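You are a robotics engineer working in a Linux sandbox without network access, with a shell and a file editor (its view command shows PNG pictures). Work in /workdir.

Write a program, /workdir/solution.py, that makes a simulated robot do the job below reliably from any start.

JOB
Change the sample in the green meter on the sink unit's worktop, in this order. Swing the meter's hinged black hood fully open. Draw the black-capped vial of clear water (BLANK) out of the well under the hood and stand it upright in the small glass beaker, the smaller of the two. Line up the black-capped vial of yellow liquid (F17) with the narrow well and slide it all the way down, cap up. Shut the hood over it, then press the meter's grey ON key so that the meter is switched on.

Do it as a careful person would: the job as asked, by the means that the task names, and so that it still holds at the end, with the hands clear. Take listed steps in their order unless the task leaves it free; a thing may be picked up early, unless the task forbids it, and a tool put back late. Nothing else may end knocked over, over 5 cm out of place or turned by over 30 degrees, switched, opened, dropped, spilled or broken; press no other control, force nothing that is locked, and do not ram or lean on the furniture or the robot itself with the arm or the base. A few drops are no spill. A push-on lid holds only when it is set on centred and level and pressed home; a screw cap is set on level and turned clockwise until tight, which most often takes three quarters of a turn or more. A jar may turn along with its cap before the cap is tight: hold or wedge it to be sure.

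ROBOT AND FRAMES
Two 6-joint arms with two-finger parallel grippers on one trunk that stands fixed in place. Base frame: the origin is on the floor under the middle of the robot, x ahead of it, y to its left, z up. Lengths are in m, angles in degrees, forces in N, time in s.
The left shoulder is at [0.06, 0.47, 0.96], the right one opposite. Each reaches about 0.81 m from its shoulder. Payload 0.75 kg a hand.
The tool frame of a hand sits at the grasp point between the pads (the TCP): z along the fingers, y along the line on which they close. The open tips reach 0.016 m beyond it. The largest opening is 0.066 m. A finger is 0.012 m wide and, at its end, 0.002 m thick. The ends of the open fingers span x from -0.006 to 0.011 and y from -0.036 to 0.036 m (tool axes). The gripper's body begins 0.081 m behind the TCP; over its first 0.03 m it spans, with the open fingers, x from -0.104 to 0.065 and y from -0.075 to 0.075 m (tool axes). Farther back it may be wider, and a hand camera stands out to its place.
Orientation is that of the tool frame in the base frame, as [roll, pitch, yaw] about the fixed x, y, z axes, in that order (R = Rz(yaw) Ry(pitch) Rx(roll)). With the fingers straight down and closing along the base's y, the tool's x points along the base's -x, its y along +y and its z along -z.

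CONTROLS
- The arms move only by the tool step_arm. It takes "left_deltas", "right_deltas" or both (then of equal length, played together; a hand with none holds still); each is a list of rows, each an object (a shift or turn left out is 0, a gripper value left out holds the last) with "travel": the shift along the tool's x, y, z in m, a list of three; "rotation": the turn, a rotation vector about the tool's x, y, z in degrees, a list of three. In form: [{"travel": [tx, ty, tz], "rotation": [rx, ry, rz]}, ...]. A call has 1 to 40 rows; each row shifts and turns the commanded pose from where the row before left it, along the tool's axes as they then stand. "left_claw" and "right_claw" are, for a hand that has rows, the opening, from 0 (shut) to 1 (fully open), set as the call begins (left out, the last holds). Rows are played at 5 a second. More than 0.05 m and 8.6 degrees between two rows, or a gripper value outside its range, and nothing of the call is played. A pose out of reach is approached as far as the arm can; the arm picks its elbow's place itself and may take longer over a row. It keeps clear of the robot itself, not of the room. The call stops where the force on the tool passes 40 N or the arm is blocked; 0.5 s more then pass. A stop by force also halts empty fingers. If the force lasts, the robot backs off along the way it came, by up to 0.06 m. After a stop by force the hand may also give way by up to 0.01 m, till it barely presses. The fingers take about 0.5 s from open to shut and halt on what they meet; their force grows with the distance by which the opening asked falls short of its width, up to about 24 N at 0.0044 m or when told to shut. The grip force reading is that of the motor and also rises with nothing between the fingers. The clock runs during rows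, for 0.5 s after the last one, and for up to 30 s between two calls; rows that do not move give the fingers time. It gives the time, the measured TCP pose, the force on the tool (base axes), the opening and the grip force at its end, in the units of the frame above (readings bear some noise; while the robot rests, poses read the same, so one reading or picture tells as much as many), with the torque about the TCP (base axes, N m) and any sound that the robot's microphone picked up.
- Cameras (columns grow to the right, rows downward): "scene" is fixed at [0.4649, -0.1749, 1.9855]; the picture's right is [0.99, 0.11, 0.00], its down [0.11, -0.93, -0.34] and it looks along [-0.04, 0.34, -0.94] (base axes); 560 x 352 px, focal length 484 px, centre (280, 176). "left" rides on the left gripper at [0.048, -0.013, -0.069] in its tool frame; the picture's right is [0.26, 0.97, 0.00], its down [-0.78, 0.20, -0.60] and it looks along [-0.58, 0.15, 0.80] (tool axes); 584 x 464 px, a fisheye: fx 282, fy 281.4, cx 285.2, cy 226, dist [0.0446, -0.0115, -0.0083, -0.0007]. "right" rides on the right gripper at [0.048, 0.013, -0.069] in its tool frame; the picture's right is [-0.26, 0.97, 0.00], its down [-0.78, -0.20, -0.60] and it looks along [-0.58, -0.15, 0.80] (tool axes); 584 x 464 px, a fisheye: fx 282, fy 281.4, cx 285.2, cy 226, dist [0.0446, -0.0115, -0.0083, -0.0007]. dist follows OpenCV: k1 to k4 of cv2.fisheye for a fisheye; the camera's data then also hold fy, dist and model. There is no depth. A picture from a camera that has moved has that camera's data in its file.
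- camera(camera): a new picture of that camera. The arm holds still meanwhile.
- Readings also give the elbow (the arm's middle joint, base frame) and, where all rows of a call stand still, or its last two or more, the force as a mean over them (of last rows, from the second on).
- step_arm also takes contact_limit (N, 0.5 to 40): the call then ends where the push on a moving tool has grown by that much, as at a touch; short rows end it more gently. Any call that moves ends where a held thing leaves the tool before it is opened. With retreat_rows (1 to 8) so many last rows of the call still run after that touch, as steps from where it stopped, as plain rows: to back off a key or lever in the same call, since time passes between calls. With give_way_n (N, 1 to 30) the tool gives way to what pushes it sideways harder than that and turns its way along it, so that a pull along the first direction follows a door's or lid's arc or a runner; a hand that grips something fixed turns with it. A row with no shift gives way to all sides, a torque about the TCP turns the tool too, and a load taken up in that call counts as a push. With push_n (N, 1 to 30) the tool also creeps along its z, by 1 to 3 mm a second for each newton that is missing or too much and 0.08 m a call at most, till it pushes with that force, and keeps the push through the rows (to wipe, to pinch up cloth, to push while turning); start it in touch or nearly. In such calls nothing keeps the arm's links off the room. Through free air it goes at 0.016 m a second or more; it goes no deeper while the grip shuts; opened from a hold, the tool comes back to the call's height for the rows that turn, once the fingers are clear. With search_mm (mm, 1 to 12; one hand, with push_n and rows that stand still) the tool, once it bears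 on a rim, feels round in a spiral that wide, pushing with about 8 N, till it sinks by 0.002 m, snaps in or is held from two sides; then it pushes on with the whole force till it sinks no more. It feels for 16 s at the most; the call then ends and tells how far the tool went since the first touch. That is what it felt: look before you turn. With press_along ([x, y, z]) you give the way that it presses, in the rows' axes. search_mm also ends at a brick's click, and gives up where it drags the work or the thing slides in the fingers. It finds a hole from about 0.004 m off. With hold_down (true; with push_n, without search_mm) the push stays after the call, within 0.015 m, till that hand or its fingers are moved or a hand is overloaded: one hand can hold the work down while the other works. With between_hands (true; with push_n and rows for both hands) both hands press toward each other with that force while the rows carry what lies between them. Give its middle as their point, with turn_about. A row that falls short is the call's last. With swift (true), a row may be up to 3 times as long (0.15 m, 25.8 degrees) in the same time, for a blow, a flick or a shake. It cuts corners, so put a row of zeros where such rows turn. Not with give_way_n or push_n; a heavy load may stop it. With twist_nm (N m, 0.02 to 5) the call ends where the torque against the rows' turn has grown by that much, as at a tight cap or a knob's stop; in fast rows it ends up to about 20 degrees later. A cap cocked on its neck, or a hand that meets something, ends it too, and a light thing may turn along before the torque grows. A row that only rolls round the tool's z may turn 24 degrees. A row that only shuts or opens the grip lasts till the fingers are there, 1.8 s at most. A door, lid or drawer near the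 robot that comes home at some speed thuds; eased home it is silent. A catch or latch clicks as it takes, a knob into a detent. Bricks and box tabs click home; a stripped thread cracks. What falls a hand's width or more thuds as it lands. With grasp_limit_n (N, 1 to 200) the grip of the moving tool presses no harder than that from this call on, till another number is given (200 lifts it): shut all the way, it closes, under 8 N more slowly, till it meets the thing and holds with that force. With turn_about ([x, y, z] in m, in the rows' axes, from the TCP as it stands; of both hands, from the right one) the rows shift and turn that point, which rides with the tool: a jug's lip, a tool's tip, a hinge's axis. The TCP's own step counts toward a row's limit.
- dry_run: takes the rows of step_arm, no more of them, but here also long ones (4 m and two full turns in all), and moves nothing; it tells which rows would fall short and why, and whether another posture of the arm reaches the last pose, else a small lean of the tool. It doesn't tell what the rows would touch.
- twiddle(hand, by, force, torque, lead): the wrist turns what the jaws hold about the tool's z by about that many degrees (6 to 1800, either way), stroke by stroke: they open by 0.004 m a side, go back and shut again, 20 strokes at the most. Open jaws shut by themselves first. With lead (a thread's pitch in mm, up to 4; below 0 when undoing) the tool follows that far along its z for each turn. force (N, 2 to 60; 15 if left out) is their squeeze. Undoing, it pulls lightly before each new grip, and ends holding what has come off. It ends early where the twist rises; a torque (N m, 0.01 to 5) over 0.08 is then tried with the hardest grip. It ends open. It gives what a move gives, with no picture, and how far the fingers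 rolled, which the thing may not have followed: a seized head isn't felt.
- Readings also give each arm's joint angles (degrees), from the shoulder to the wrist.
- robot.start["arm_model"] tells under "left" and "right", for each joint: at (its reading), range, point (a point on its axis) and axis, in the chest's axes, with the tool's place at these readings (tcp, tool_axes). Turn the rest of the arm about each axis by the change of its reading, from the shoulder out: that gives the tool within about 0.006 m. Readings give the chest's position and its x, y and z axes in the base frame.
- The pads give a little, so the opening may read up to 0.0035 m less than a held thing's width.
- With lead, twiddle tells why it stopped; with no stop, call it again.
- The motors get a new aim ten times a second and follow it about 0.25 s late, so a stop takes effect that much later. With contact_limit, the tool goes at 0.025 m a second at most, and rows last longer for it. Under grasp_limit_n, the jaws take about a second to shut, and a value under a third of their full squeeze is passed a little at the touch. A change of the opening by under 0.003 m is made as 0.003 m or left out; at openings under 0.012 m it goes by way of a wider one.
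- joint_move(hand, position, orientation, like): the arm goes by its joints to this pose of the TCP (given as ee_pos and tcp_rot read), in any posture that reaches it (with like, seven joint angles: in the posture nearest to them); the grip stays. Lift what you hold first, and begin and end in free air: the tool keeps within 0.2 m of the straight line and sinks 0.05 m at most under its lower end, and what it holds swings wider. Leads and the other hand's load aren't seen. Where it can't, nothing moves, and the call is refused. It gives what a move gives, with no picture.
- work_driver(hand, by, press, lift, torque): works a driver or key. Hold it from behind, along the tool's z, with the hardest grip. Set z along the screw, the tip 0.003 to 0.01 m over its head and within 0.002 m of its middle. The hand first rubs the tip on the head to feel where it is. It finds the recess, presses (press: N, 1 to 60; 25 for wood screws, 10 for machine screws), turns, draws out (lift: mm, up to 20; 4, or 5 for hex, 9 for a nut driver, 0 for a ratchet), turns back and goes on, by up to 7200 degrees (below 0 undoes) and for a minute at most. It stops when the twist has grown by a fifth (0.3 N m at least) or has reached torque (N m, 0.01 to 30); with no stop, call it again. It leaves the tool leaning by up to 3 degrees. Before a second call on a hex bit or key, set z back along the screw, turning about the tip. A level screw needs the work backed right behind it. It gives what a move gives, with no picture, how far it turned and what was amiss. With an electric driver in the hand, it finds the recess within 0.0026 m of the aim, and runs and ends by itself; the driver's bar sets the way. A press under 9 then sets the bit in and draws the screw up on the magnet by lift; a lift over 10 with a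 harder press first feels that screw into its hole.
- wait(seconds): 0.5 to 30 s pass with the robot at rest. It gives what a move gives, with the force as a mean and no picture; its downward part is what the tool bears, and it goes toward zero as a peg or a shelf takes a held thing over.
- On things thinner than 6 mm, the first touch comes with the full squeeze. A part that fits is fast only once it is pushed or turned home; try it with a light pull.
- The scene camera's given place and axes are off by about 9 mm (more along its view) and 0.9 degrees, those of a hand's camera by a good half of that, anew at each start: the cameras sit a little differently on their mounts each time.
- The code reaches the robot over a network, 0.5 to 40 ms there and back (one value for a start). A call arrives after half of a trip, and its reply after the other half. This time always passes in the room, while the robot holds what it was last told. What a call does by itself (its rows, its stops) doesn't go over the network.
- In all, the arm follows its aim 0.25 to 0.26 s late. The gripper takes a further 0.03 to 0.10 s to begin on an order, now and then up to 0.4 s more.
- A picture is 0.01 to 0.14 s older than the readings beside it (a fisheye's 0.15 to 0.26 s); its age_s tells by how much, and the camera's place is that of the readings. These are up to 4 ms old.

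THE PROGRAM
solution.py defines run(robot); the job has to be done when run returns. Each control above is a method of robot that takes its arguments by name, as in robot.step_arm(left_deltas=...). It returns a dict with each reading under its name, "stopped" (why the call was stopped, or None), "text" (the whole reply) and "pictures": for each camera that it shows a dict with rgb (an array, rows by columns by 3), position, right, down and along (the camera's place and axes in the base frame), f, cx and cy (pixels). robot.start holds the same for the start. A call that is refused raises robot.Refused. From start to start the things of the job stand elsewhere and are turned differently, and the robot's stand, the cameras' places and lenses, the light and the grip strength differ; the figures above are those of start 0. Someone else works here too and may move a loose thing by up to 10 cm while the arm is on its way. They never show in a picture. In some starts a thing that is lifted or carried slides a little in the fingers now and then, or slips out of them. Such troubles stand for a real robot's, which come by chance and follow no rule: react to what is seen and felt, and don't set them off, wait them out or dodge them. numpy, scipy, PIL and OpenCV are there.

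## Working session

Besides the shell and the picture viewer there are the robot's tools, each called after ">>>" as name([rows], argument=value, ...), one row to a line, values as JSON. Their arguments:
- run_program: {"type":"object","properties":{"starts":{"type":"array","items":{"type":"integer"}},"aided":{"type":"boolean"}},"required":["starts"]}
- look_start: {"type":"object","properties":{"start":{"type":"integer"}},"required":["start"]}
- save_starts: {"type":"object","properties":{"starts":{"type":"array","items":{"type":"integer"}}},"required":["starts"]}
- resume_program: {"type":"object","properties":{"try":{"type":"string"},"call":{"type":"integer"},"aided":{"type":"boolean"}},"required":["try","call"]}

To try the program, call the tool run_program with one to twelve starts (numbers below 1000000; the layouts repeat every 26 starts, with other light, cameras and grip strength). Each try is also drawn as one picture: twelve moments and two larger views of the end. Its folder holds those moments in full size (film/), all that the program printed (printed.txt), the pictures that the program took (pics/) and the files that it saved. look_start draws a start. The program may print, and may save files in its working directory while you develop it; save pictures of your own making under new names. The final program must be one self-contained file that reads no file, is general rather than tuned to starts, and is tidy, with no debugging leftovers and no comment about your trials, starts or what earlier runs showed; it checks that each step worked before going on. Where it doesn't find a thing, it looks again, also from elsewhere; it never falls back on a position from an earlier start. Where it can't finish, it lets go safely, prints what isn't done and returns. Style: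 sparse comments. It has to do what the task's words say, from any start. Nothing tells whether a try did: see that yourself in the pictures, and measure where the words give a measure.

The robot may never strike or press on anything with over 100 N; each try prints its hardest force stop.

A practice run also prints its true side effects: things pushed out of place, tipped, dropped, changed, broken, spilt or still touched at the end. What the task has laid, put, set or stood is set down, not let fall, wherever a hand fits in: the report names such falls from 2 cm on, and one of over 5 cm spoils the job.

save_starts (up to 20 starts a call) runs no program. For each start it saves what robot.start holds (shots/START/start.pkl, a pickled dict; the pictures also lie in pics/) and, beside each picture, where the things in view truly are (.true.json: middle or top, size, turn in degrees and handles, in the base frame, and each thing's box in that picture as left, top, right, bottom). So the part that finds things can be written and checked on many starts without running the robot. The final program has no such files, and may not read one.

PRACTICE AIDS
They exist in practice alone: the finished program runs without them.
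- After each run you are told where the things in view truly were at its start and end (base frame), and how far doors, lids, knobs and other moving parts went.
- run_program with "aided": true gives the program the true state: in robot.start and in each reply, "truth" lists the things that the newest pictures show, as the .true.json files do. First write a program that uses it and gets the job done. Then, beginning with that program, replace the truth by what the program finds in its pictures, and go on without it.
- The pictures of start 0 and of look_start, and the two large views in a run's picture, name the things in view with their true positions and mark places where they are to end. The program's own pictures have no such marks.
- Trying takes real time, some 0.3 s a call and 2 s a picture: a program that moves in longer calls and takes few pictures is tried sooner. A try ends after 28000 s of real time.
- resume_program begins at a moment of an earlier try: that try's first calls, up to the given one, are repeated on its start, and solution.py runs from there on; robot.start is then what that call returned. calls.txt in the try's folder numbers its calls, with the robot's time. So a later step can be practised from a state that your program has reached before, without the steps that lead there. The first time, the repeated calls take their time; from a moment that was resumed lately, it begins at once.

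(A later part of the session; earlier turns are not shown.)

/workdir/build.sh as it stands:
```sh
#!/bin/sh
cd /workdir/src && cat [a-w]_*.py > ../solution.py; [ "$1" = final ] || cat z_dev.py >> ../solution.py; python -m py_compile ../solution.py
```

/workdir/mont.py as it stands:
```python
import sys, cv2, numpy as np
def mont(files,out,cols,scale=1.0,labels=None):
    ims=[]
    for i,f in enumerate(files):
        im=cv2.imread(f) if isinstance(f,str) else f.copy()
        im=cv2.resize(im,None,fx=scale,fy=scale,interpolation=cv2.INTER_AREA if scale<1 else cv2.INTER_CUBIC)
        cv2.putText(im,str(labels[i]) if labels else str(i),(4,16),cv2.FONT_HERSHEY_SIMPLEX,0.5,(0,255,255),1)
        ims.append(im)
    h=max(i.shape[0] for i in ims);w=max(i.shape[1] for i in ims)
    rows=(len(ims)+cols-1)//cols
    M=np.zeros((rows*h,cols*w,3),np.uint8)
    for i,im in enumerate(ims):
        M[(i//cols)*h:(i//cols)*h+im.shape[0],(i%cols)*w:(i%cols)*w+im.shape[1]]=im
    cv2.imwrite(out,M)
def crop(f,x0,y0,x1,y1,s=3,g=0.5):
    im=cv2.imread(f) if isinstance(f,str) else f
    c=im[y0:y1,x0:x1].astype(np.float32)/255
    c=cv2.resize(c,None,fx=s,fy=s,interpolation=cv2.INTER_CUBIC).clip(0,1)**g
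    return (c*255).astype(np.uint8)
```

```bash
cd /workdir && cat src/e_job.py
```

```text
# ---------------------------------------------------------------- the job

WORK_ZONE = [(0.22, 0.72), (-0.5, 0.5)]
HOLD = 0.0655
PINCH = np.array([0.004, 0.0, 0.0135])
TILTS = (30, 35, 25, 40, 45, 50, 55, 60)
SWIVELS = (0, -12, 12, -25, 25, -40, 40, -60, 60)


class Moved(Exception):
    """Something is not where the plan needs it."""


class Vial:
    def __init__(self, name, place):
        self.name, self.place = name, place
        self.pose = self.in_hand = None


def hand_cloud(arm, opening):
    solids = hand_solids(opening)[1::2] + [finger(side, opening) for side in (-1, 1)] + [
        apply(arm.given_mount, box((-0.021, 0.021), (-0.021, 0.021), (-0.025, 0))),
        box((-0.104, 0.065), (-0.075, 0.075), (-0.111, -0.081)), box((-0.04, 0.04), (-0.04, 0.04), (-0.24, -0.111))]
    return np.vstack([np.linspace(a, b, int(np.linalg.norm(a - b) / 0.01) + 4)
                      for solid in solids for a, b in itertools.combinations(solid, 2)])


def box_distance(points, T, solid):
    local = apply(inverse(T), points)
    return np.linalg.norm(local - np.clip(local, solid.min(0), solid.max(0)), axis=1).min()


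def post_distance(points, T, radius, height):
    local = apply(inverse(T), points)
    return np.hypot(np.maximum(np.hypot(local[:, 0], local[:, 1]) - radius, 0),
                    local[:, 2] - np.clip(local[:, 2], 0, height)).min()


class Job:
    def __init__(self, robot):
        self.robot = robot
        self.belief = Belief()
        self.arms = [Arm(robot, name, self.belief) for name in ARMS]
        self.active = None
        self.blank, self.sample = Vial('BLANK', 'well'), Vial('F17', 'worktop')
        self.beaker = None

    def at(self, point):
        return apply(self.belief.meter, point)

    @property
    def floor(self):
        return self.belief.x[2]

    @property
    def yaw(self):
        return np.degrees(self.belief.x[3])

    def foot(self, place):
        return self.at(WELL) if place == 'well' else self.beaker + (BEAKER_FLOOR - RIM_HEIGHT) * UP

    def pose_of(self, vial):
        return frame(self.at(WELL)) if vial.place == 'well' else vial.pose

    # ------------------------------------------------------------ keeping clear

    def clearance(self, points, skip=()):
        meter = self.belief.meter
        gaps = [box_distance(points, meter, BODY[0].solid), points[:, 2].min() - self.floor + 0.01]
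        if 'hood' not in skip:
            gaps += [box_distance(points, meter @ hood_frame(self.belief.hood), part.solid) for part in HOOD]
        if 'beaker' not in skip and self.beaker is not None:
            gaps.append(post_distance(points, frame(self.beaker - RIM_HEIGHT * UP), RIM_RADIUS + 0.003, RIM_HEIGHT))
        for vial in (self.blank, self.sample):
            if vial not in skip and vial.place != 'hand' and self.pose_of(vial) is not None:
                gaps.append(post_distance(points, self.pose_of(vial), CAP_RADIUS, CAP_HIGH))
        return min(gaps)

    def held(self):
        return next((vial for vial in (self.blank, self.sample) if vial.place == 'hand'), None)

    def travel(self, arm, goal, speed=0.15):
        """Goes to a pose by the shortest of a few ways that keep clear of the things."""
        cloud, vial = hand_cloud(arm, arm.opening), self.held()
        if vial:
            cloud = np.vstack([cloud, apply(vial.in_hand, cylinder(CAP_RADIUS, 0, CAP_HIGH / 2))])
        start = arm.pose
        wanted = min(0.02, *[0.8 * self.clearance(apply(T, cloud)) for T in (start, goal)])
        middle = nudge(start, gap(goal, start) / 2)
        inward = unit((arm.shoulder - middle[:3, 3]) * [1, 1, 0])
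        ways = [[]] + [[shifted(T, up * UP + back * inward) for T in stops]
                       for up, back in ((0.03, 0.02), (0, 0.05), (0.05, 0.06), (0.09, 0.05), (0.1, 0.12))
                       for stops in ([middle], [start, goal])]
        best = (-np.inf, None)
        for stops in ways:
            stops = [start] + stops + [goal]
            path = [T for a, b in zip(stops, stops[1:]) for T in arm.line(b, speed, a)]
            room = min(self.clearance(apply(T, cloud)) for T in path)
            if room > best[0] and (best[1] is None or all(np.isfinite(arm.strain(T)) for T in stops[1:-1])):
                best = (room, path)
            if best[0] >= wanted:
                break
        for _ in range(3):
            stopped = arm.follow(best[1] if _ == 0 else arm.line(goal, speed / 2))
            self.check_grip(arm)
            if not stopped:
                return
        raise Trouble('the arm cannot get through')

    def check_grip(self, arm):
        vial = self.held()
        if vial and not 0.018 < arm.opening < 0.031:
            vial.place, vial.pose = 'lost', arm.pose @ vial.in_hand
            raise Moved

    def park(self, arm):
        goal = hand_pose(arm.shoulder * [1, 0.9, 1] + [0.33, 0, 0.19], 0, 45)
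        if np.abs(gap(goal, arm.pose)).max() > 0.04:
            if arm.synced or arm.pose[2, 3] < self.floor + 0.22:
                self.travel(arm, goal, 0.2)
            else:
                arm.swing(goal)

    def use(self, arm):
        """Clears the other arm away and makes sure that this one knows its camera and the meter."""
        if arm is self.active:
            return
        for other in self.arms:
            if other is not arm:
                self.park(other)
        self.active = arm
        if not arm.calibrated:
            self.calibrate(arm)

    def calibrate(self, arm):
        self.park(arm)
        rest, best = arm.pose, 0
        for by in ([0, 0, 0], [0, -0.25, 0], [0, 0, 0.4], [0, 0.3, -0.4], [0, -0.25, -0.6]):
            arm.go(nudge(rest, np.r_[0, 0, 0, by]))
            mount, fit = fit_mount(arm.look(), arm.given_mount, arm.opening)
            if fit.share > best and fit.count > 70:
                arm.mount, best = mount, fit.share
            if best > 0.95:
                break
        if best < 0.7:
            raise Trouble('the %s camera does not show the fingers' % arm.name)
        arm.calibrated = True
        if self.belief.placed:
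            self.view_meter(arm, -0.03, 0.17)
            self.view_meter(arm, 0.02, 0.12)

    # ------------------------------------------------------------ looking

    def view_pose(self, arm, target, height, swivel=0):
        """A reachable pose, about `height` over the target, from which the hand's camera sees it well."""
        heading = arm.heading(target) + swivel
        ahead = turn(np.radians(heading) * UP)[:, 0]
        cloud = hand_cloud(arm, arm.opening)
        for back, lower, tilt in itertools.product((0.04, 0.08, 0.12, 0.17, 0.23, 0.3), (0, -0.03), (15, 25, 35, 45)):
            goal = hand_pose(target + (height - lower) * UP - back * ahead, heading, tilt)
            sight = apply(inverse(goal @ arm.mount), target)
            if sight[1] / sight[2] > -0.55 and arm.strain(goal) < 1 and self.clearance(apply(goal, cloud)) > 0.025:
                return goal
        raise Trouble('no place to look from')

    def track(self, pic, arm=None, hood_spread=0.01):
        """Refines the belief from the meter's outline in a picture; tells whether it was there."""
        belief = self.belief
        if arm:
            T, mount = arm.pose, arm.mount
            H = belief.jacobian(arm.name, T[:3, 3], arm.forward(arm.q + belief.errors(arm.name)[0])[1])
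        else:
            T, mount = pic.pose, np.eye(4)
            H = belief.jacobian('scene', T[:3, 3])
        spread = np.diag(np.r_[np.zeros(6), hood_spread ** 2])
        spread[:6, :6] = H @ belief.spread @ H.T

        def place(x):
            return meter_frames(inverse(nudge(T, x) @ mount) @ belief.meter, belief.hood + x[6])
        fit = Fit(pic, BODY + HOOD, place, spread, (9, 5, 3, 2))
        if fit.share < 0.6 and np.sqrt(np.trace(spread[:3, :3])) > 0.004:
            points, normals = meter_outline(pic, place(np.zeros(7))[0], belief.hood)
            swings = Rotation.from_rotvec(box(*[np.arange(-0.22, 0.22, 0.01)] * 2, [0])).as_matrix()
            swing = swings[np.argmax(contrast(pic, pic.project(points @ swings), normals, 3))]
            start = np.r_[gap(pic.pose @ frame(axes=swing) @ inverse(mount), T), 0]
            fit = Fit(pic, BODY + HOOD, place, spread, (14, 9, 5, 3, 2, 2), start)
        self.fit = fit
        if fit.count < 50 or fit.share < 0.5:
            return False
        told = fit.told[:6, :6] - np.outer(fit.told[:6, 6], fit.told[6, :6]) / (fit.told[6, 6] + hood_spread ** -2)
        belief.update(H, fit.x[:6], told)
        belief.hood += fit.x[6] * (hood_spread > 0.02)
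        pic.pose = arm.pose @ mount if arm else nudge(pic.given, belief.errors('scene')[0])
        return True

    def find_meter(self, pic, arm=None):
        meter = spot_meter(pic, self.floor, self.belief.hood)
        if meter is None:
            return False
        before = self.belief.x.copy(), self.belief.spread.copy()
        self.belief.replace_meter(meter)
        if self.track(pic, arm):
            self.belief.placed = True
            return True
        self.belief.x, self.belief.spread = before
        return False

    def scene(self):
        pic = Picture(self.robot.camera(camera='scene')['pictures']['scene'])
        pic.pose = nudge(pic.given, self.belief.errors('scene')[0])
        return pic

    def view_meter(self, arm, x=0.0, height=0.14, hood=False):
        """Looks at the meter from above, and searches for it if it is not where it was."""
        for swivel, rise in ((0, 0), (20, 0.04), (-20, 0.04)):
            self.travel(arm, self.view_pose(arm, self.at([x, 0, METER_TOP]), height + rise, swivel))
            pic = arm.look()
            if hood:
                self.belief.hood = spot_hood(pic, self.belief.meter)
            if self.track(pic, arm, 0.05 if hood else 0.01):
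                return pic
            self.belief.loosen(0.01, 0.05)
            if self.track(pic, arm, 0.05 if hood else 0.01) or self.find_meter(pic, arm):
                return pic
            self.find_meter(self.scene())
        raise Trouble('the meter is not to be seen')

    def off_meter(self, place, margin):
        return box_distance(np.array([[*place[:2], self.floor + 0.02]]), self.belief.meter, BODY[0].solid) > margin

    def see_beaker(self, pic, zone, least=0.5):
        for place, _ in spot_rims(pic, zone, self.floor):
            if self.off_meter(place, 0.02):
                place, fit = fit_upright(pic, RIM, place)
                if fit.share > least and fit.count >= 12:
                    self.beaker = place
                    return True
        return False

    def see_vial(self, pic, zone, vial):
        other = self.sample if vial is self.blank else self.blank
        for place, _ in spot_caps(pic, zone, self.floor):
            if self.off_meter(place, 0.008):
                place, fit = fit_upright(pic, CAP, place)
                yellow = yellowness(pic, frame(place))
                if yellow is None:
                    right_one = other.place in ('well', 'hand') or np.linalg.norm(place - other.pose[:3, 3]) > 0.025
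                else:
                    right_one = (yellow > 0.1) == (vial is self.sample)
                if fit.share > 0.6 and fit.count >= 10 and right_one:
                    vial.pose, vial.place = frame(place), 'worktop'
                    return True
        return False

    def survey(self):
        pic = self.scene()
        if not (self.find_meter(pic) and self.see_vial(pic, WORK_ZONE, self.sample)
                and self.see_beaker(pic, WORK_ZONE, 0.3)):
            raise Trouble('survey')

    def locate(self, arm, thing):
        """Looks for the beaker or a vial near where it was, from one side after another."""
        for swivel, height in ((0, 0.11), (25, 0.14), (-25, 0.14)):
            last = self.beaker if thing == 'beaker' else thing.pose[:3, 3] + CAP_HIGH * UP
            self.travel(arm, self.view_pose(arm, last, height, swivel))
            pic = arm.look()
            self.track(pic, arm)
            zone = zone_about(last, 0.14)
            if self.see_beaker(pic, zone) if thing == 'beaker' else self.see_vial(pic, zone, thing):
                return pic
        raise Trouble('not found')

    # ------------------------------------------------------------ planning

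    def stance(self, arm, foot, tilt, skip):
        """The best heading for a hand that holds a vial standing at `foot`, with its cost."""
        cloud, best = hand_cloud(arm, 0.042), (np.inf, None)
        for swivel in SWIVELS:
            heading = arm.heading(foot) + swivel
            cost = (swivel / 40) ** 2 + (max(abs(heading) - 50, 0) / 20) ** 2
            if cost < best[0]:
                low = hand_pose(foot + HOLD * UP, heading, tilt, GRIP)
                room = self.clearance(apply(low, cloud), skip)
                cost += np.inf if room < 0.005 else (max(0.02 - room, 0) / 0.008) ** 2
            if cost < best[0]:
                cost += max(arm.strain(shifted(low, (self.floor + 0.082 - foot[2]) * UP)), arm.strain(low))
                best = min(best, (cost, heading), key=lambda pair: pair[0])
        return best

    def plan(self, vial, foot, place):
        """The cheapest arm and tilt to take a vial from where it stands to `foot`."""
        best = (np.inf, None, None)
        for arm, tilt in itertools.product(self.arms, TILTS):
            cost = (max(tilt - 30, 0) / 12) ** 2 + 0.5 * (arm is not self.active) + 0.1 * (tilt < 30)
            for where, skip in ((self.pose_of(vial)[:3, 3], [vial]), (foot, [vial, place])):
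                if cost < best[0]:
                    cost += self.stance(arm, where, tilt, skip)[0]
            if cost < best[0]:
                best = (cost, arm, tilt)
        return best

    # ------------------------------------------------------------ hood and key

    def hood_plan(self):
        best = (np.inf,)
        for arm, swivel, shut, wide in itertools.product(self.arms, (0, -8, 8, -16, 16), (50, 40), (45, 50, 55, 60, 65)):
            cost = (swivel / 8) ** 2 + (50 - shut) / 20 + (abs(wide - 48) / 14) ** 2 + 0.5 * (arm is not self.active)
            for angle in (HOOD_OPEN, 0, HOOD_OPEN / 2):
                if cost < best[0]:
                    cost += arm.strain(self.tab_pose(angle, swivel, shut, wide)) / 2
            if cost < best[0]:
                best = (cost, arm, (swivel, shut, wide))
        if len(best) == 1:
            raise Trouble('the hood is out of reach')
        return best[1:]

    def tab_pose(self, angle, swivel, shut, wide):
        tilt = shut + (wide - shut) * angle / HOOD_OPEN
        return hand_pose(self.at(apply(hood_frame(angle), TAB)), self.yaw + swivel, tilt, PINCH)

    def swing_hood(self, goal):
        """Pinches the hood's tab from its sides and leads it round the hinge."""
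        for attempt in range(4):
            arm, grasp = self.hood_plan()
            self.use(arm)
            if attempt == 0:
                self.view_meter(arm, 0.02, 0.13, hood=True)
            start = self.belief.hood
            if abs(start - goal) < np.radians(3.5):
                return
            arm.grip(0.05)
            away = turn(self.belief.x[3] * UP) @ unit(np.array([-1, 0, 0.7 + 0.4 * start]))
            self.travel(arm, shifted(self.tab_pose(start, *grasp), 0.04 * away))
            if not self.track(arm.look(), arm):
                self.view_meter(arm, 0.02, 0.13, hood=True)
                continue
            arm.go(shifted(self.tab_pose(start, *grasp), 0.012 * away), 0.05)
            self.track(arm.look(), arm)
            arm.go(self.tab_pose(start, *grasp), 0.04, 0.001)
            if arm.grip(0, 6, 3) > 0.03:
                angles = np.linspace(start, goal + np.radians(1.5) * np.sign(goal - start), 30)[1:]
                arm.follow([self.tab_pose(angle, *grasp) for angle in angles], free=False)
                self.belief.hood = goal
            arm.grip(0.05)
            arm.go(shifted(arm.pose, -0.03 * arm.pose[:3, 2] + 0.005 * UP))
            self.belief.loosen(0.003, 0.02)
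            self.view_meter(arm, 0.02, 0.13, hood=True)
        raise Trouble('the hood does not follow')

    def switch_on(self):
        options = [(arm.strain(hand_pose(self.at(ON_KEY) + 0.04 * UP, arm.heading(self.at(ON_KEY)), tilt, TIP))
                    + tilt / 20 + 0.5 * (arm is not self.active), arm, tilt) for arm in self.arms for tilt in (10, 20, 30, 40)]
        cost, arm, tilt = min(options, key=lambda option: option[0])
        self.use(arm)
        arm.grip(0, 8)
        self.view_meter(arm, -0.04, 0.12)

        def over_key(height):
            return hand_pose(self.at(ON_KEY) + height * UP, arm.heading(self.at(ON_KEY)), tilt, TIP)
        self.travel(arm, over_key(0.04))
        self.track(arm.look(), arm)
        arm.go(over_key(0.008), 0.05, 0.001)
        arm.follow(arm.line(over_key(-0.005), 0.02), free=False)
        arm.follow(arm.line(over_key(0.03), 0.08), free=False)
        self.view_meter(arm, -0.04, 0.12)

    # ------------------------------------------------------------ vials

    def pick(self, arm, vial, tilt):
        foot = self.pose_of(vial)[:3, 3]
        heading = self.stance(arm, foot, tilt, [vial])[1]
        if heading is None:
            raise Moved
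        ahead = turn(np.radians(heading) * UP)[:, 0]

        def grasp(up=0.0, back=0.0):
            return hand_pose(self.pose_of(vial)[:3, 3] + (HOLD + up) * UP - back * ahead, heading, tilt, GRIP)

        def check():
            pic = arm.look()
            if vial.place == 'well':
                seen = self.track(pic, arm)
            else:
                seen = self.see_vial(pic, zone_about(foot, 0.015), vial)
            if not seen:
                raise Moved
        arm.grip(0.042)
        self.travel(arm, grasp(0.045, 0.02))
        check()
        arm.go(grasp(0.02, 0.003), 0.06)
        check()
        arm.go(grasp(), 0.04, 0.001)
        arm.look()
        width = arm.grip(0, 20)
        if not 0.02 < width < 0.029:
            arm.grip(0.042)
            arm.go(grasp(0.04, 0.01), 0.06)
            raise Moved
        vial.in_hand = inverse(arm.pose) @ frame(self.pose_of(vial)[:3, 3], turn(np.radians(heading) * UP))
        vial.in_hand[1, 3] = 0
        vial.place = 'hand'
        arm.look()
        arm.follow(arm.line(shifted(arm.pose, (self.floor + 0.082 - foot[2]) * UP), 0.05), free=False)
        self.check_grip(arm)
        arm.look()

    def put(self, arm, vial, place, tilt):
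        heading = self.stance(arm, self.foot(place), tilt, [vial, place])[1]
        mouth = METER_TOP - WELL[2] if place == 'well' else RIM_HEIGHT - BEAKER_FLOOR

        def over(height):
            return frame(self.foot(place) + height * UP, turn(np.radians(heading) * UP)) @ inverse(vial.in_hand)

        def check():
            pic = arm.look()
            return self.track(pic, arm) if place == 'well' else self.see_beaker(pic, zone_about(self.beaker, 0.015), 0.4)
        self.travel(arm, over(self.floor + 0.085 - self.foot(place)[2]), 0.1)
        check()
        arm.go(over(mouth + 0.005), 0.04, 0.001)
        check()
        arm.go(over(mouth + 0.003), 0.04, 0.0008)
        arm.follow(arm.line(over(mouth - 0.007), 0.02), free=False)
        arm.look()
        arm.follow(arm.line(over(0.008), 0.04), free=False)
        arm.follow(arm.line(over(-0.001), 0.02), free=False)
        arm.look()
        arm.grip(0.034)
        vial.place, vial.pose = place, frame(self.foot(place))
        arm.go(shifted(arm.pose, 0.04 * UP), 0.05)
        arm.look()

    def bring(self, vial, place):
        for _ in range(3):
            cost, arm, tilt = self.plan(vial, self.foot(place), place)
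            if arm is None:
                raise Trouble('out of reach')
            self.use(arm)
            self.locate(arm, 'beaker' if place == 'beaker' else vial)
            try:
                self.pick(arm, vial, tilt)
                self.put(arm, vial, place, tilt)
                return
            except Moved:
                pass


def run(robot):
    job = Job(robot)
    job.survey()
    job.swing_hood(HOOD_OPEN)
    job.bring(job.blank, 'beaker')
    job.bring(job.sample, 'well')
    job.swing_hood(0.0)
    job.switch_on()
    job.park(job.active)
```

```bash
cd /workdir && cat src/z_dev.py lib.py t11.py truth.py; ls runs; ls runs/012_start4 | head -30
```

```text
# ---- development hooks
import pickle as _pk, functools as _ft, traceback as _tb, time as _time
np.set_printoptions(precision=2, suppress=True, linewidth=200)
_U = np.array([1000] * 3 + [57.3] * 3)
_N = open('notes.txt', 'w'); _LOG = []; _S = dict(job=None, depth=0, T={}, call=0)
def note(*a): print('  ' * _S['depth'] + ' '.join(map(str, a)), file=_N, flush=True)
def _fmt(x):
    if isinstance(x, (Arm, Vial)): return x.name
    if isinstance(x, Picture): return 'pic%s' % getattr(x, 'n', '?')
    if isinstance(x, np.ndarray): return str(np.round((x[:3, 3] if x.shape == (4, 4) else x) * 1000, 1))
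    if isinstance(x, float): return '%.4g' % x
    if isinstance(x, (tuple, list)): return '(' + ', '.join(map(_fmt, x)) + ')'
    return str(x)
def _trace(cls, name, after=None, quiet=False):
    f = getattr(cls, name, None)
    if f is None: return
    @_ft.wraps(f)
    def g(self, *a, **k):
        if not quiet: note('>', name, _fmt(a), k or '', '#%d' % _S['call'])
        _S['depth'] += 1
        try: r = f(self, *a, **k)
        except Exception as e:
            note('!!', name, repr(e)); raise
        finally: _S['depth'] -= 1
        if after: after(self, a, r)
        return r
    setattr(cls, name, g)
def _keep(pic, arm):
    j = _S['job']; pic.n = len(_LOG); h = j.held()
    _LOG.append(dict(pic=pic, call=_S['call'], arm=arm and arm.name, tool=arm and arm.pose, mount=arm and arm.mount, opening=arm and arm.opening, q=arm and arm.q, meter=j.belief.meter, hood=j.belief.hood,
                     held=h and h.name, in_hand=h and h.in_hand.copy(), beaker=j.beaker, truth=_S.get('last'), dots=[]))
    note('pic', pic.n, arm and arm.name)
_F0 = Fit.__init__
def _finit(self, pic, *a, **k):
    _F0(self, pic, *a, **k)
    if hasattr(pic, 'n'): _LOG[pic.n]['dots'].append(np.vstack([f[1] for f in self.found]))
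    note('fit', _fmt(pic), self.hits, self.sought, '%.2f' % self.share, 'x', self.x * 1000, 'err', self.error * 1000)
Fit.__init__ = _finit
def _tracked(j, a, r):
    B = j.belief; arm = a[1] if len(a) > 1 else None
    if hasattr(a[0], 'n') and r: _LOG[a[0].n].update(meter=B.meter, hood=B.hood, tool=arm and arm.pose, tracked=True)
    note('track', r, 'meter', B.x[:4] * [1000, 1000, 1000, 57.3], 'hood %.1f' % np.degrees(B.hood), *(('dq', np.degrees(B.errors(arm.name)[0]), 'rest', B.errors(arm.name)[1] * _U) if arm else ()))
_trace(Arm, 'look', lambda s, a, r: _keep(r, s), True); _trace(Job, 'scene', lambda s, a, r: _keep(r, None), True)
_trace(Arm, 'follow', lambda s, a, r: note('mv', s.name[0], len(a[0]), _fmt(a[0][-1]), 'miss', gap(s.pose, a[0][-1]) * _U, 'F', _S['r'][s.name + '_contact_force'], 'op', s.opening, r or ''), True)
_trace(Arm, 'grip', lambda s, a, r: note('grip', a, r, _S['r'][s.name + '_grip_force']), True)
_trace(Job, 'track', _tracked, True)
for _n in ('see_beaker', 'see_vial', 'see_lying', 'see_held', 'plan', 'hood_plan', 'find_meter', 'relay_spot', 'display_lit', 'seated', 'in_well'):
    _trace(Job, _n, lambda s, a, r, n=_n: note(n, '->', _fmt(r), *([_fmt(s.beaker)] if n == 'see_beaker' else [_fmt(x.in_hand if x.place == 'hand' else x.pose) for x in a if isinstance(x, Vial)])), True)
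for _n in ('survey', 'use', 'calibrate', 'view_meter', 'locate', 'swing_hood', 'switch_on', 'pick', 'put', 'bring', 'park', 'recover', 'search', 'pick_lying', 'give_up', 'lower'):
    _trace(Job, _n)
_J0 = Job.__init__
def _jinit(self, robot): _S['job'] = self; _J0(self, robot)
Job.__init__ = _jinit
class _Spy:
    def __init__(s, r): s.r = r; s.start = r.start; s.Refused = r.Refused; s.rec = []
    def __getattr__(s, n):
        def f(**k):
            r = getattr(s.r, n)(**k); _S['call'] += 1
            s.rec.append((n, k, {a: b for a, b in r.items() if a != 'pictures'}))
            if 'left_ee_pos' in r: _S['r'] = r
            extra = [l for l in r['text'].split('\n') if l and not l.startswith(('t:', 'left_', 'right_', 'chest'))]
            if n != 'camera' and extra: note('TEXT', extra)
            if n == 'camera':
                _S['last'] = r.get('truth')
                if r.get('truth'): note('true', [(t['name'].split()[-1], t.get('centre'), t.get('now', t.get('tilt'))) for t in r['truth'] if t['name'] in ('meter hood', 'small beaker', 'sample vial', 'turbidity meter')])
            return r
        return f
_run = run
def run(robot):
    spy = _Spy(robot); t0 = _time.process_time()
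    try: _run(spy)
    finally:
        note('cpu', _time.process_time() - t0)
        for l in _LOG:
            p = l.pop('pic'); l.update(pose=p.pose, given=p.given, focal=p.focal, centre=p.centre, dist=p.dist, hidden=np.packbits(p.hidden > 0))
        _pk.dump(_LOG, open('log.pkl', 'wb')); _pk.dump(spy.rec, open('rec.pkl', 'wb'))
import pickle, glob, os, sys, time
_src=''.join(open(f).read() for f in sorted(glob.glob('/workdir/src/[a-w]_*.py')))
exec(compile(_src,'src','exec'))
from mont import mont, crop
np.set_printoptions(precision=2, suppress=True, linewidth=170)
U = np.array([1000] * 3 + [57.3] * 3)
def topic(l):
    P=l['pose']; p=Picture(dict(rgb=l['rgb'],position=P[:3,3],right=P[:3,0],down=P[:3,1],along=P[:3,2],f=l['focal'][0],fy=l['focal'][1],cx=l['centre'][0],cy=l['centre'][1],dist=l['dist']))
    p.hidden=l['hidden'].astype(np.float32); return p
def big(p,s=3,g=0.5):
    return cv2.resize(((p.rgb[..., ::-1] / 255.) ** g * 255).astype(np.uint8), None, fx=s, fy=s, interpolation=cv2.INTER_CUBIC)
def dots(im,uv,s=3,c=(0,0,255),r=1):
    for u in np.reshape(uv,(-1,2)):
        if np.all(np.abs(u)<5000): cv2.circle(im, tuple(np.round((u + .5) * s - .5).astype(int)), r, c, -1)
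def wire(im,p,V,T,s=3,c=(0,0,255)):
    for a,b in itertools.combinations(V,2):
        if np.sum(np.abs(a-b)>1e-9)==1: dots(im,p.pixels(apply(T,a+(b-a)*np.linspace(0,1,14)[:,None])),s,c)
def getlog(run):
    L=pickle.load(open(f'/workdir/runs/{run}/log.pkl','rb'))
    for l in L:
        f=glob.glob(f"/workdir/runs/{run}/pics/{l['call']:03d}_{l['arm'] or 'scene'}.png")[0]
        l['rgb']=cv2.imread(f)[...,::-1]; h,w=l['rgb'].shape[:2]; l['hidden']=np.unpackbits(l['hidden'])[:h*w].reshape(h,w)
    return L
def show(run,idx,cols=4,scale=0.8,g=0.65,marks=True,win=None):
    L=getlog(run); ims=[]; idx=[i for i in idx if i<len(L)]
    for i in idx:
        im=big(topic(L[i]),2,g)
        if marks:
            for d in L[i]['dots']: dots(im,d,2,(0,255,0))
        ims.append(im if win is None else im[2*win[1]:2*win[3],2*win[0]:2*win[2]])
    mont(ims,'/workdir/v/a.png',cols,scale/2,idx)
from lib import *
from truth import load
class R:
    def camera(s,camera): return {'pictures':s.start['pictures']}
for s in range(26):
    d,T=load(s); r=R(); r.start=d; j=Job(r); t0=time.time()
    try: j.survey()
    except Trouble as e: print(s,e,j.fit.share,j.sample.pose is None,j.beaker); continue
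    m=np.array(T['meter power key']['centre'][:2])+[0.0825,-0.02]
    e=j.belief.x[:2]-m
    j.belief.x[:4]=*m,0.91,0; j.beaker=np.r_[T['small beaker']['centre'][:2],0.9805]; j.sample.pose=frame([*(m+[0.033,-0.15]),0.91]); t1=time.time()
    try: a,g=j.hood_plan()
    except Trouble: a,g=None,None
    j.active=a; j.belief.hood=HOOD_OPEN
    p1=j.plan(j.blank,j.foot('beaker'),'beaker'); j.blank.place='beaker'; j.blank.pose=frame(j.foot('beaker'))
    p2=j.plan(j.sample,j.foot('well'),'well')
    f=lambda p:(round(float(p[0]),1),p[1] and p[1].name,p[2])
    print(s,e*1000,'hood',a and a.name,g,'blank',f(p1),'sample',f(p2),'t %.1f %.1f'%(t1-t0,time.time()-t1))
import pickle, json, numpy as np
def load(s):
    d=pickle.load(open(f'/workdir/shots/{s}/start.pkl','rb'))
    T={}
    for c in ['scene','left','right']:
        for t in json.load(open(f'/workdir/shots/{s}/pics/000_{c}.true.json'))['things']:
            T.setdefault(t['name'],t)
    return d,T
002_start1
004_start0
005_start1
005_start13
005_start14
005_start4
006_start4
006_start5
006_start7
007_start4
007_start7
008_start4
009_start4
009_start9
010_start4
011_start4
012_start4
calls.txt
f00.jpg
f01.jpg
f02.jpg
f03.jpg
f04.jpg
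f05.jpg
f06.jpg
f07.jpg
f08.jpg
f09.jpg
f10.jpg
f11.jpg
f12.jpg
f13.jpg
f14.jpg
f15.jpg
f16.jpg
f17.jpg
f18.jpg
f19.jpg
film
film.png
log.pkl
mount.jpg
notes.txt
pics
printed.txt
solution.py
```

```bash
cd /workdir && ./build.sh && python t11.py 2>&1 | tail -30
```

```text
0 [ -8.07 -12.79] hood left (0, 50, 50) blank (0.1, 'left', 30) sample (2.3, 'left', 40) t 1.3 0.2
1 [-12.02   6.21] hood left (0, 50, 50) blank (0.2, 'left', 30) sample (0.1, 'left', 30) t 1.2 0.1
2 [16.43 -7.2 ] hood left (0, 50, 60) blank (1.1, 'left', 40) sample (6.4, 'left', 50) t 1.3 0.5
3 [-10.68  -7.29] hood left (0, 50, 60) blank (2.5, 'left', 45) sample (7.0, 'left', 55) t 1.2 0.7
4 [10.37 -4.9 ] hood left (0, 50, 50) blank (0.2, 'left', 30) sample (0.3, 'left', 35) t 1.0 0.1
5 [-4.58 11.92] hood left (0, 50, 60) blank (3.0, 'left', 45) sample (8.5, 'right', 50) t 0.7 0.5
6 [ 3.01 -9.05] hood left (-8, 50, 60) blank (inf, None, None) sample (11.9, 'left', 60) t 1.0 0.7
7 survey 0.8928571428571429 True None
8 [-8.42  3.54] hood left (0, 50, 50) blank (0.6, 'left', 35) sample (1.0, 'left', 40) t 0.9 0.3
9 [  1.22 -18.2 ] hood left (0, 50, 50) blank (4.6, 'left', 45) sample (0.9, 'left', 40) t 1.0 0.4
10 [5.97 4.97] hood left (0, 50, 50) blank (0.3, 'left', 30) sample (1.7, 'left', 40) t 1.0 0.2
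11 survey 0.8368794326241135 False None
12 [-5.22  0.65] hood right (0, 50, 55) blank (0.3, 'right', 30) sample (0.5, 'right', 30) t 1.3 0.3
13 [ 6.94 -7.51] hood left (0, 50, 50) blank (0.1, 'left', 30) sample (2.3, 'left', 25) t 1.1 0.2
14 [-4.96 -9.8 ] hood left (0, 50, 50) blank (0.3, 'left', 30) sample (0.1, 'left', 30) t 0.9 0.1
15 [13.05 -8.94] hood left (0, 50, 50) blank (inf, None, None) sample (0.2, 'left', 30) t 1.0 0.4
16 [11.98  8.24] hood left (0, 50, 50) blank (inf, None, None) sample (1.9, 'left', 45) t 1.0 0.5
17 [ 6.14 20.33] hood left (0, 50, 50) blank (0.4, 'left', 35) sample (1.6, 'left', 40) t 1.6 0.3
18 [ 0.24 17.24] hood left (0, 50, 50) blank (0.2, 'left', 30) sample (0.3, 'left', 35) t 1.4 0.2
19 [-3.93 -2.76] hood left (0, 50, 50) blank (0.4, 'left', 35) sample (0.1, 'left', 30) t 1.3 0.1
20 [-12.34 -15.95] hood left (0, 50, 50) blank (1.0, 'left', 40) sample (0.6, 'left', 35) t 1.2 0.3
21 [-13.39  19.92] hood left (0, 50, 60) blank (inf, None, None) sample (5.2, 'left', 50) t 0.7 0.4
22 [ 4.68 10.29] hood left (0, 50, 50) blank (0.6, 'left', 35) sample (1.9, 'left', 45) t 1.1 0.3
23 survey 0.8391608391608392 False None
24 [ 1.98 16.63] hood left (0, 50, 50) blank (0.1, 'left', 30) sample (0.7, 'left', 35) t 1.2 0.1
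25 [14.88  7.32] hood left (0, 50, 50) blank (0.3, 'left', 35) sample (0.1, 'left', 30) t 1.0 0.2
```

>>> run_program(starts=[4], aided=true)

```text
start 4: the program ran to its end; ended at 172 s after 116 calls; force stops 0; side effects: none; picture: runs/013_start4/film.png
truly, at the start (base frame, m): meter hood middle [0.487, 0.2, 0.99], turned to -0.0 degrees (shut 0.0, open 100.0); small beaker middle [0.352, -0.007, 0.946], turned 119.0 degrees; sample vial middle [0.469, 0.05, 0.945], turned 90.0 degrees; meter well top [0.489, 0.2, 0.922], turned 0.0 degrees; meter power key middle [0.354, 0.22, 0.963], slid to -0.0 (shut 0.0, open 0.002); meter read key middle [0.354, 0.18, 0.963], slid to -0.0 (shut 0.0, open 0.002); turbidity meter middle [0.436, 0.2, 0.936], turned 0.0 degrees; vial cap middle [0.469, 0.05, 0.977], turned 90.0 degrees; sponge middle [0.4, -0.25, 0.926]
truly, at the end (base frame, m): meter hood middle [0.487, 0.2, 0.991], turned to 1.1 degrees (shut 0.0, open 100.0); sample vial middle [0.348, -0.006, 0.948], turned 75.0 degrees; small beaker middle [0.352, -0.007, 0.946], turned 119.0 degrees; meter power key middle [0.354, 0.22, 0.963], slid to -0.0 (shut 0.0, open 0.002); sponge middle [0.4, -0.25, 0.926]; meter read key middle [0.354, 0.18, 0.963], slid to -0.0 (shut 0.0, open 0.002); turbidity meter middle [0.436, 0.2, 0.936], turned 0.0 degrees; waste jug middle [0.629, -0.15, 0.982], turned 100.0 degrees; tap spout middle [0.75, -0.602, 1.182], turned to 0.0 degrees (shut 0.0, open 60.0); dish cloth middle [0.534, 0.653, 0.851], its own corners [[0.665, 0.529, 0.851], [0.662, 0.767, 0.853], [0.419, 0.768, 0.851], [0.422, 0.531, 0.852]], 100% lying open; jar lid middle [0.789, 0.37, 0.966], turned 90.0 degrees;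 dry yeast jar middle [0.789, 0.37, 0.94], turned 90.0 degrees
truly, parts that move: meter hood turns from 0 (shut) to 100 (open) degrees: -0 at the start, -0 to 98.1 on the way, 1.1 at the end; meter power key slides from 0 (shut) to 2 (open) mm: -0 at the start, -0 to 2 on the way, -0 at the end; meter read key slides from 0 (shut) to 2 (open) mm: -0 at the start, -0 to -0 on the way, -0 at the end; tap spout turns from 0 (shut) to 60 (open) degrees: 0 at the start, 0 to 0 on the way, 0 at the end; top sink unit drawer slides from 0 (shut) to 475 (open) mm: 0 at the start, 0 to 0 on the way, 0 at the end; second sink unit drawer slides from 0 (shut) to 475 (open) mm: 0 at the start, 0 to 0 on the way, 0 at the end
```

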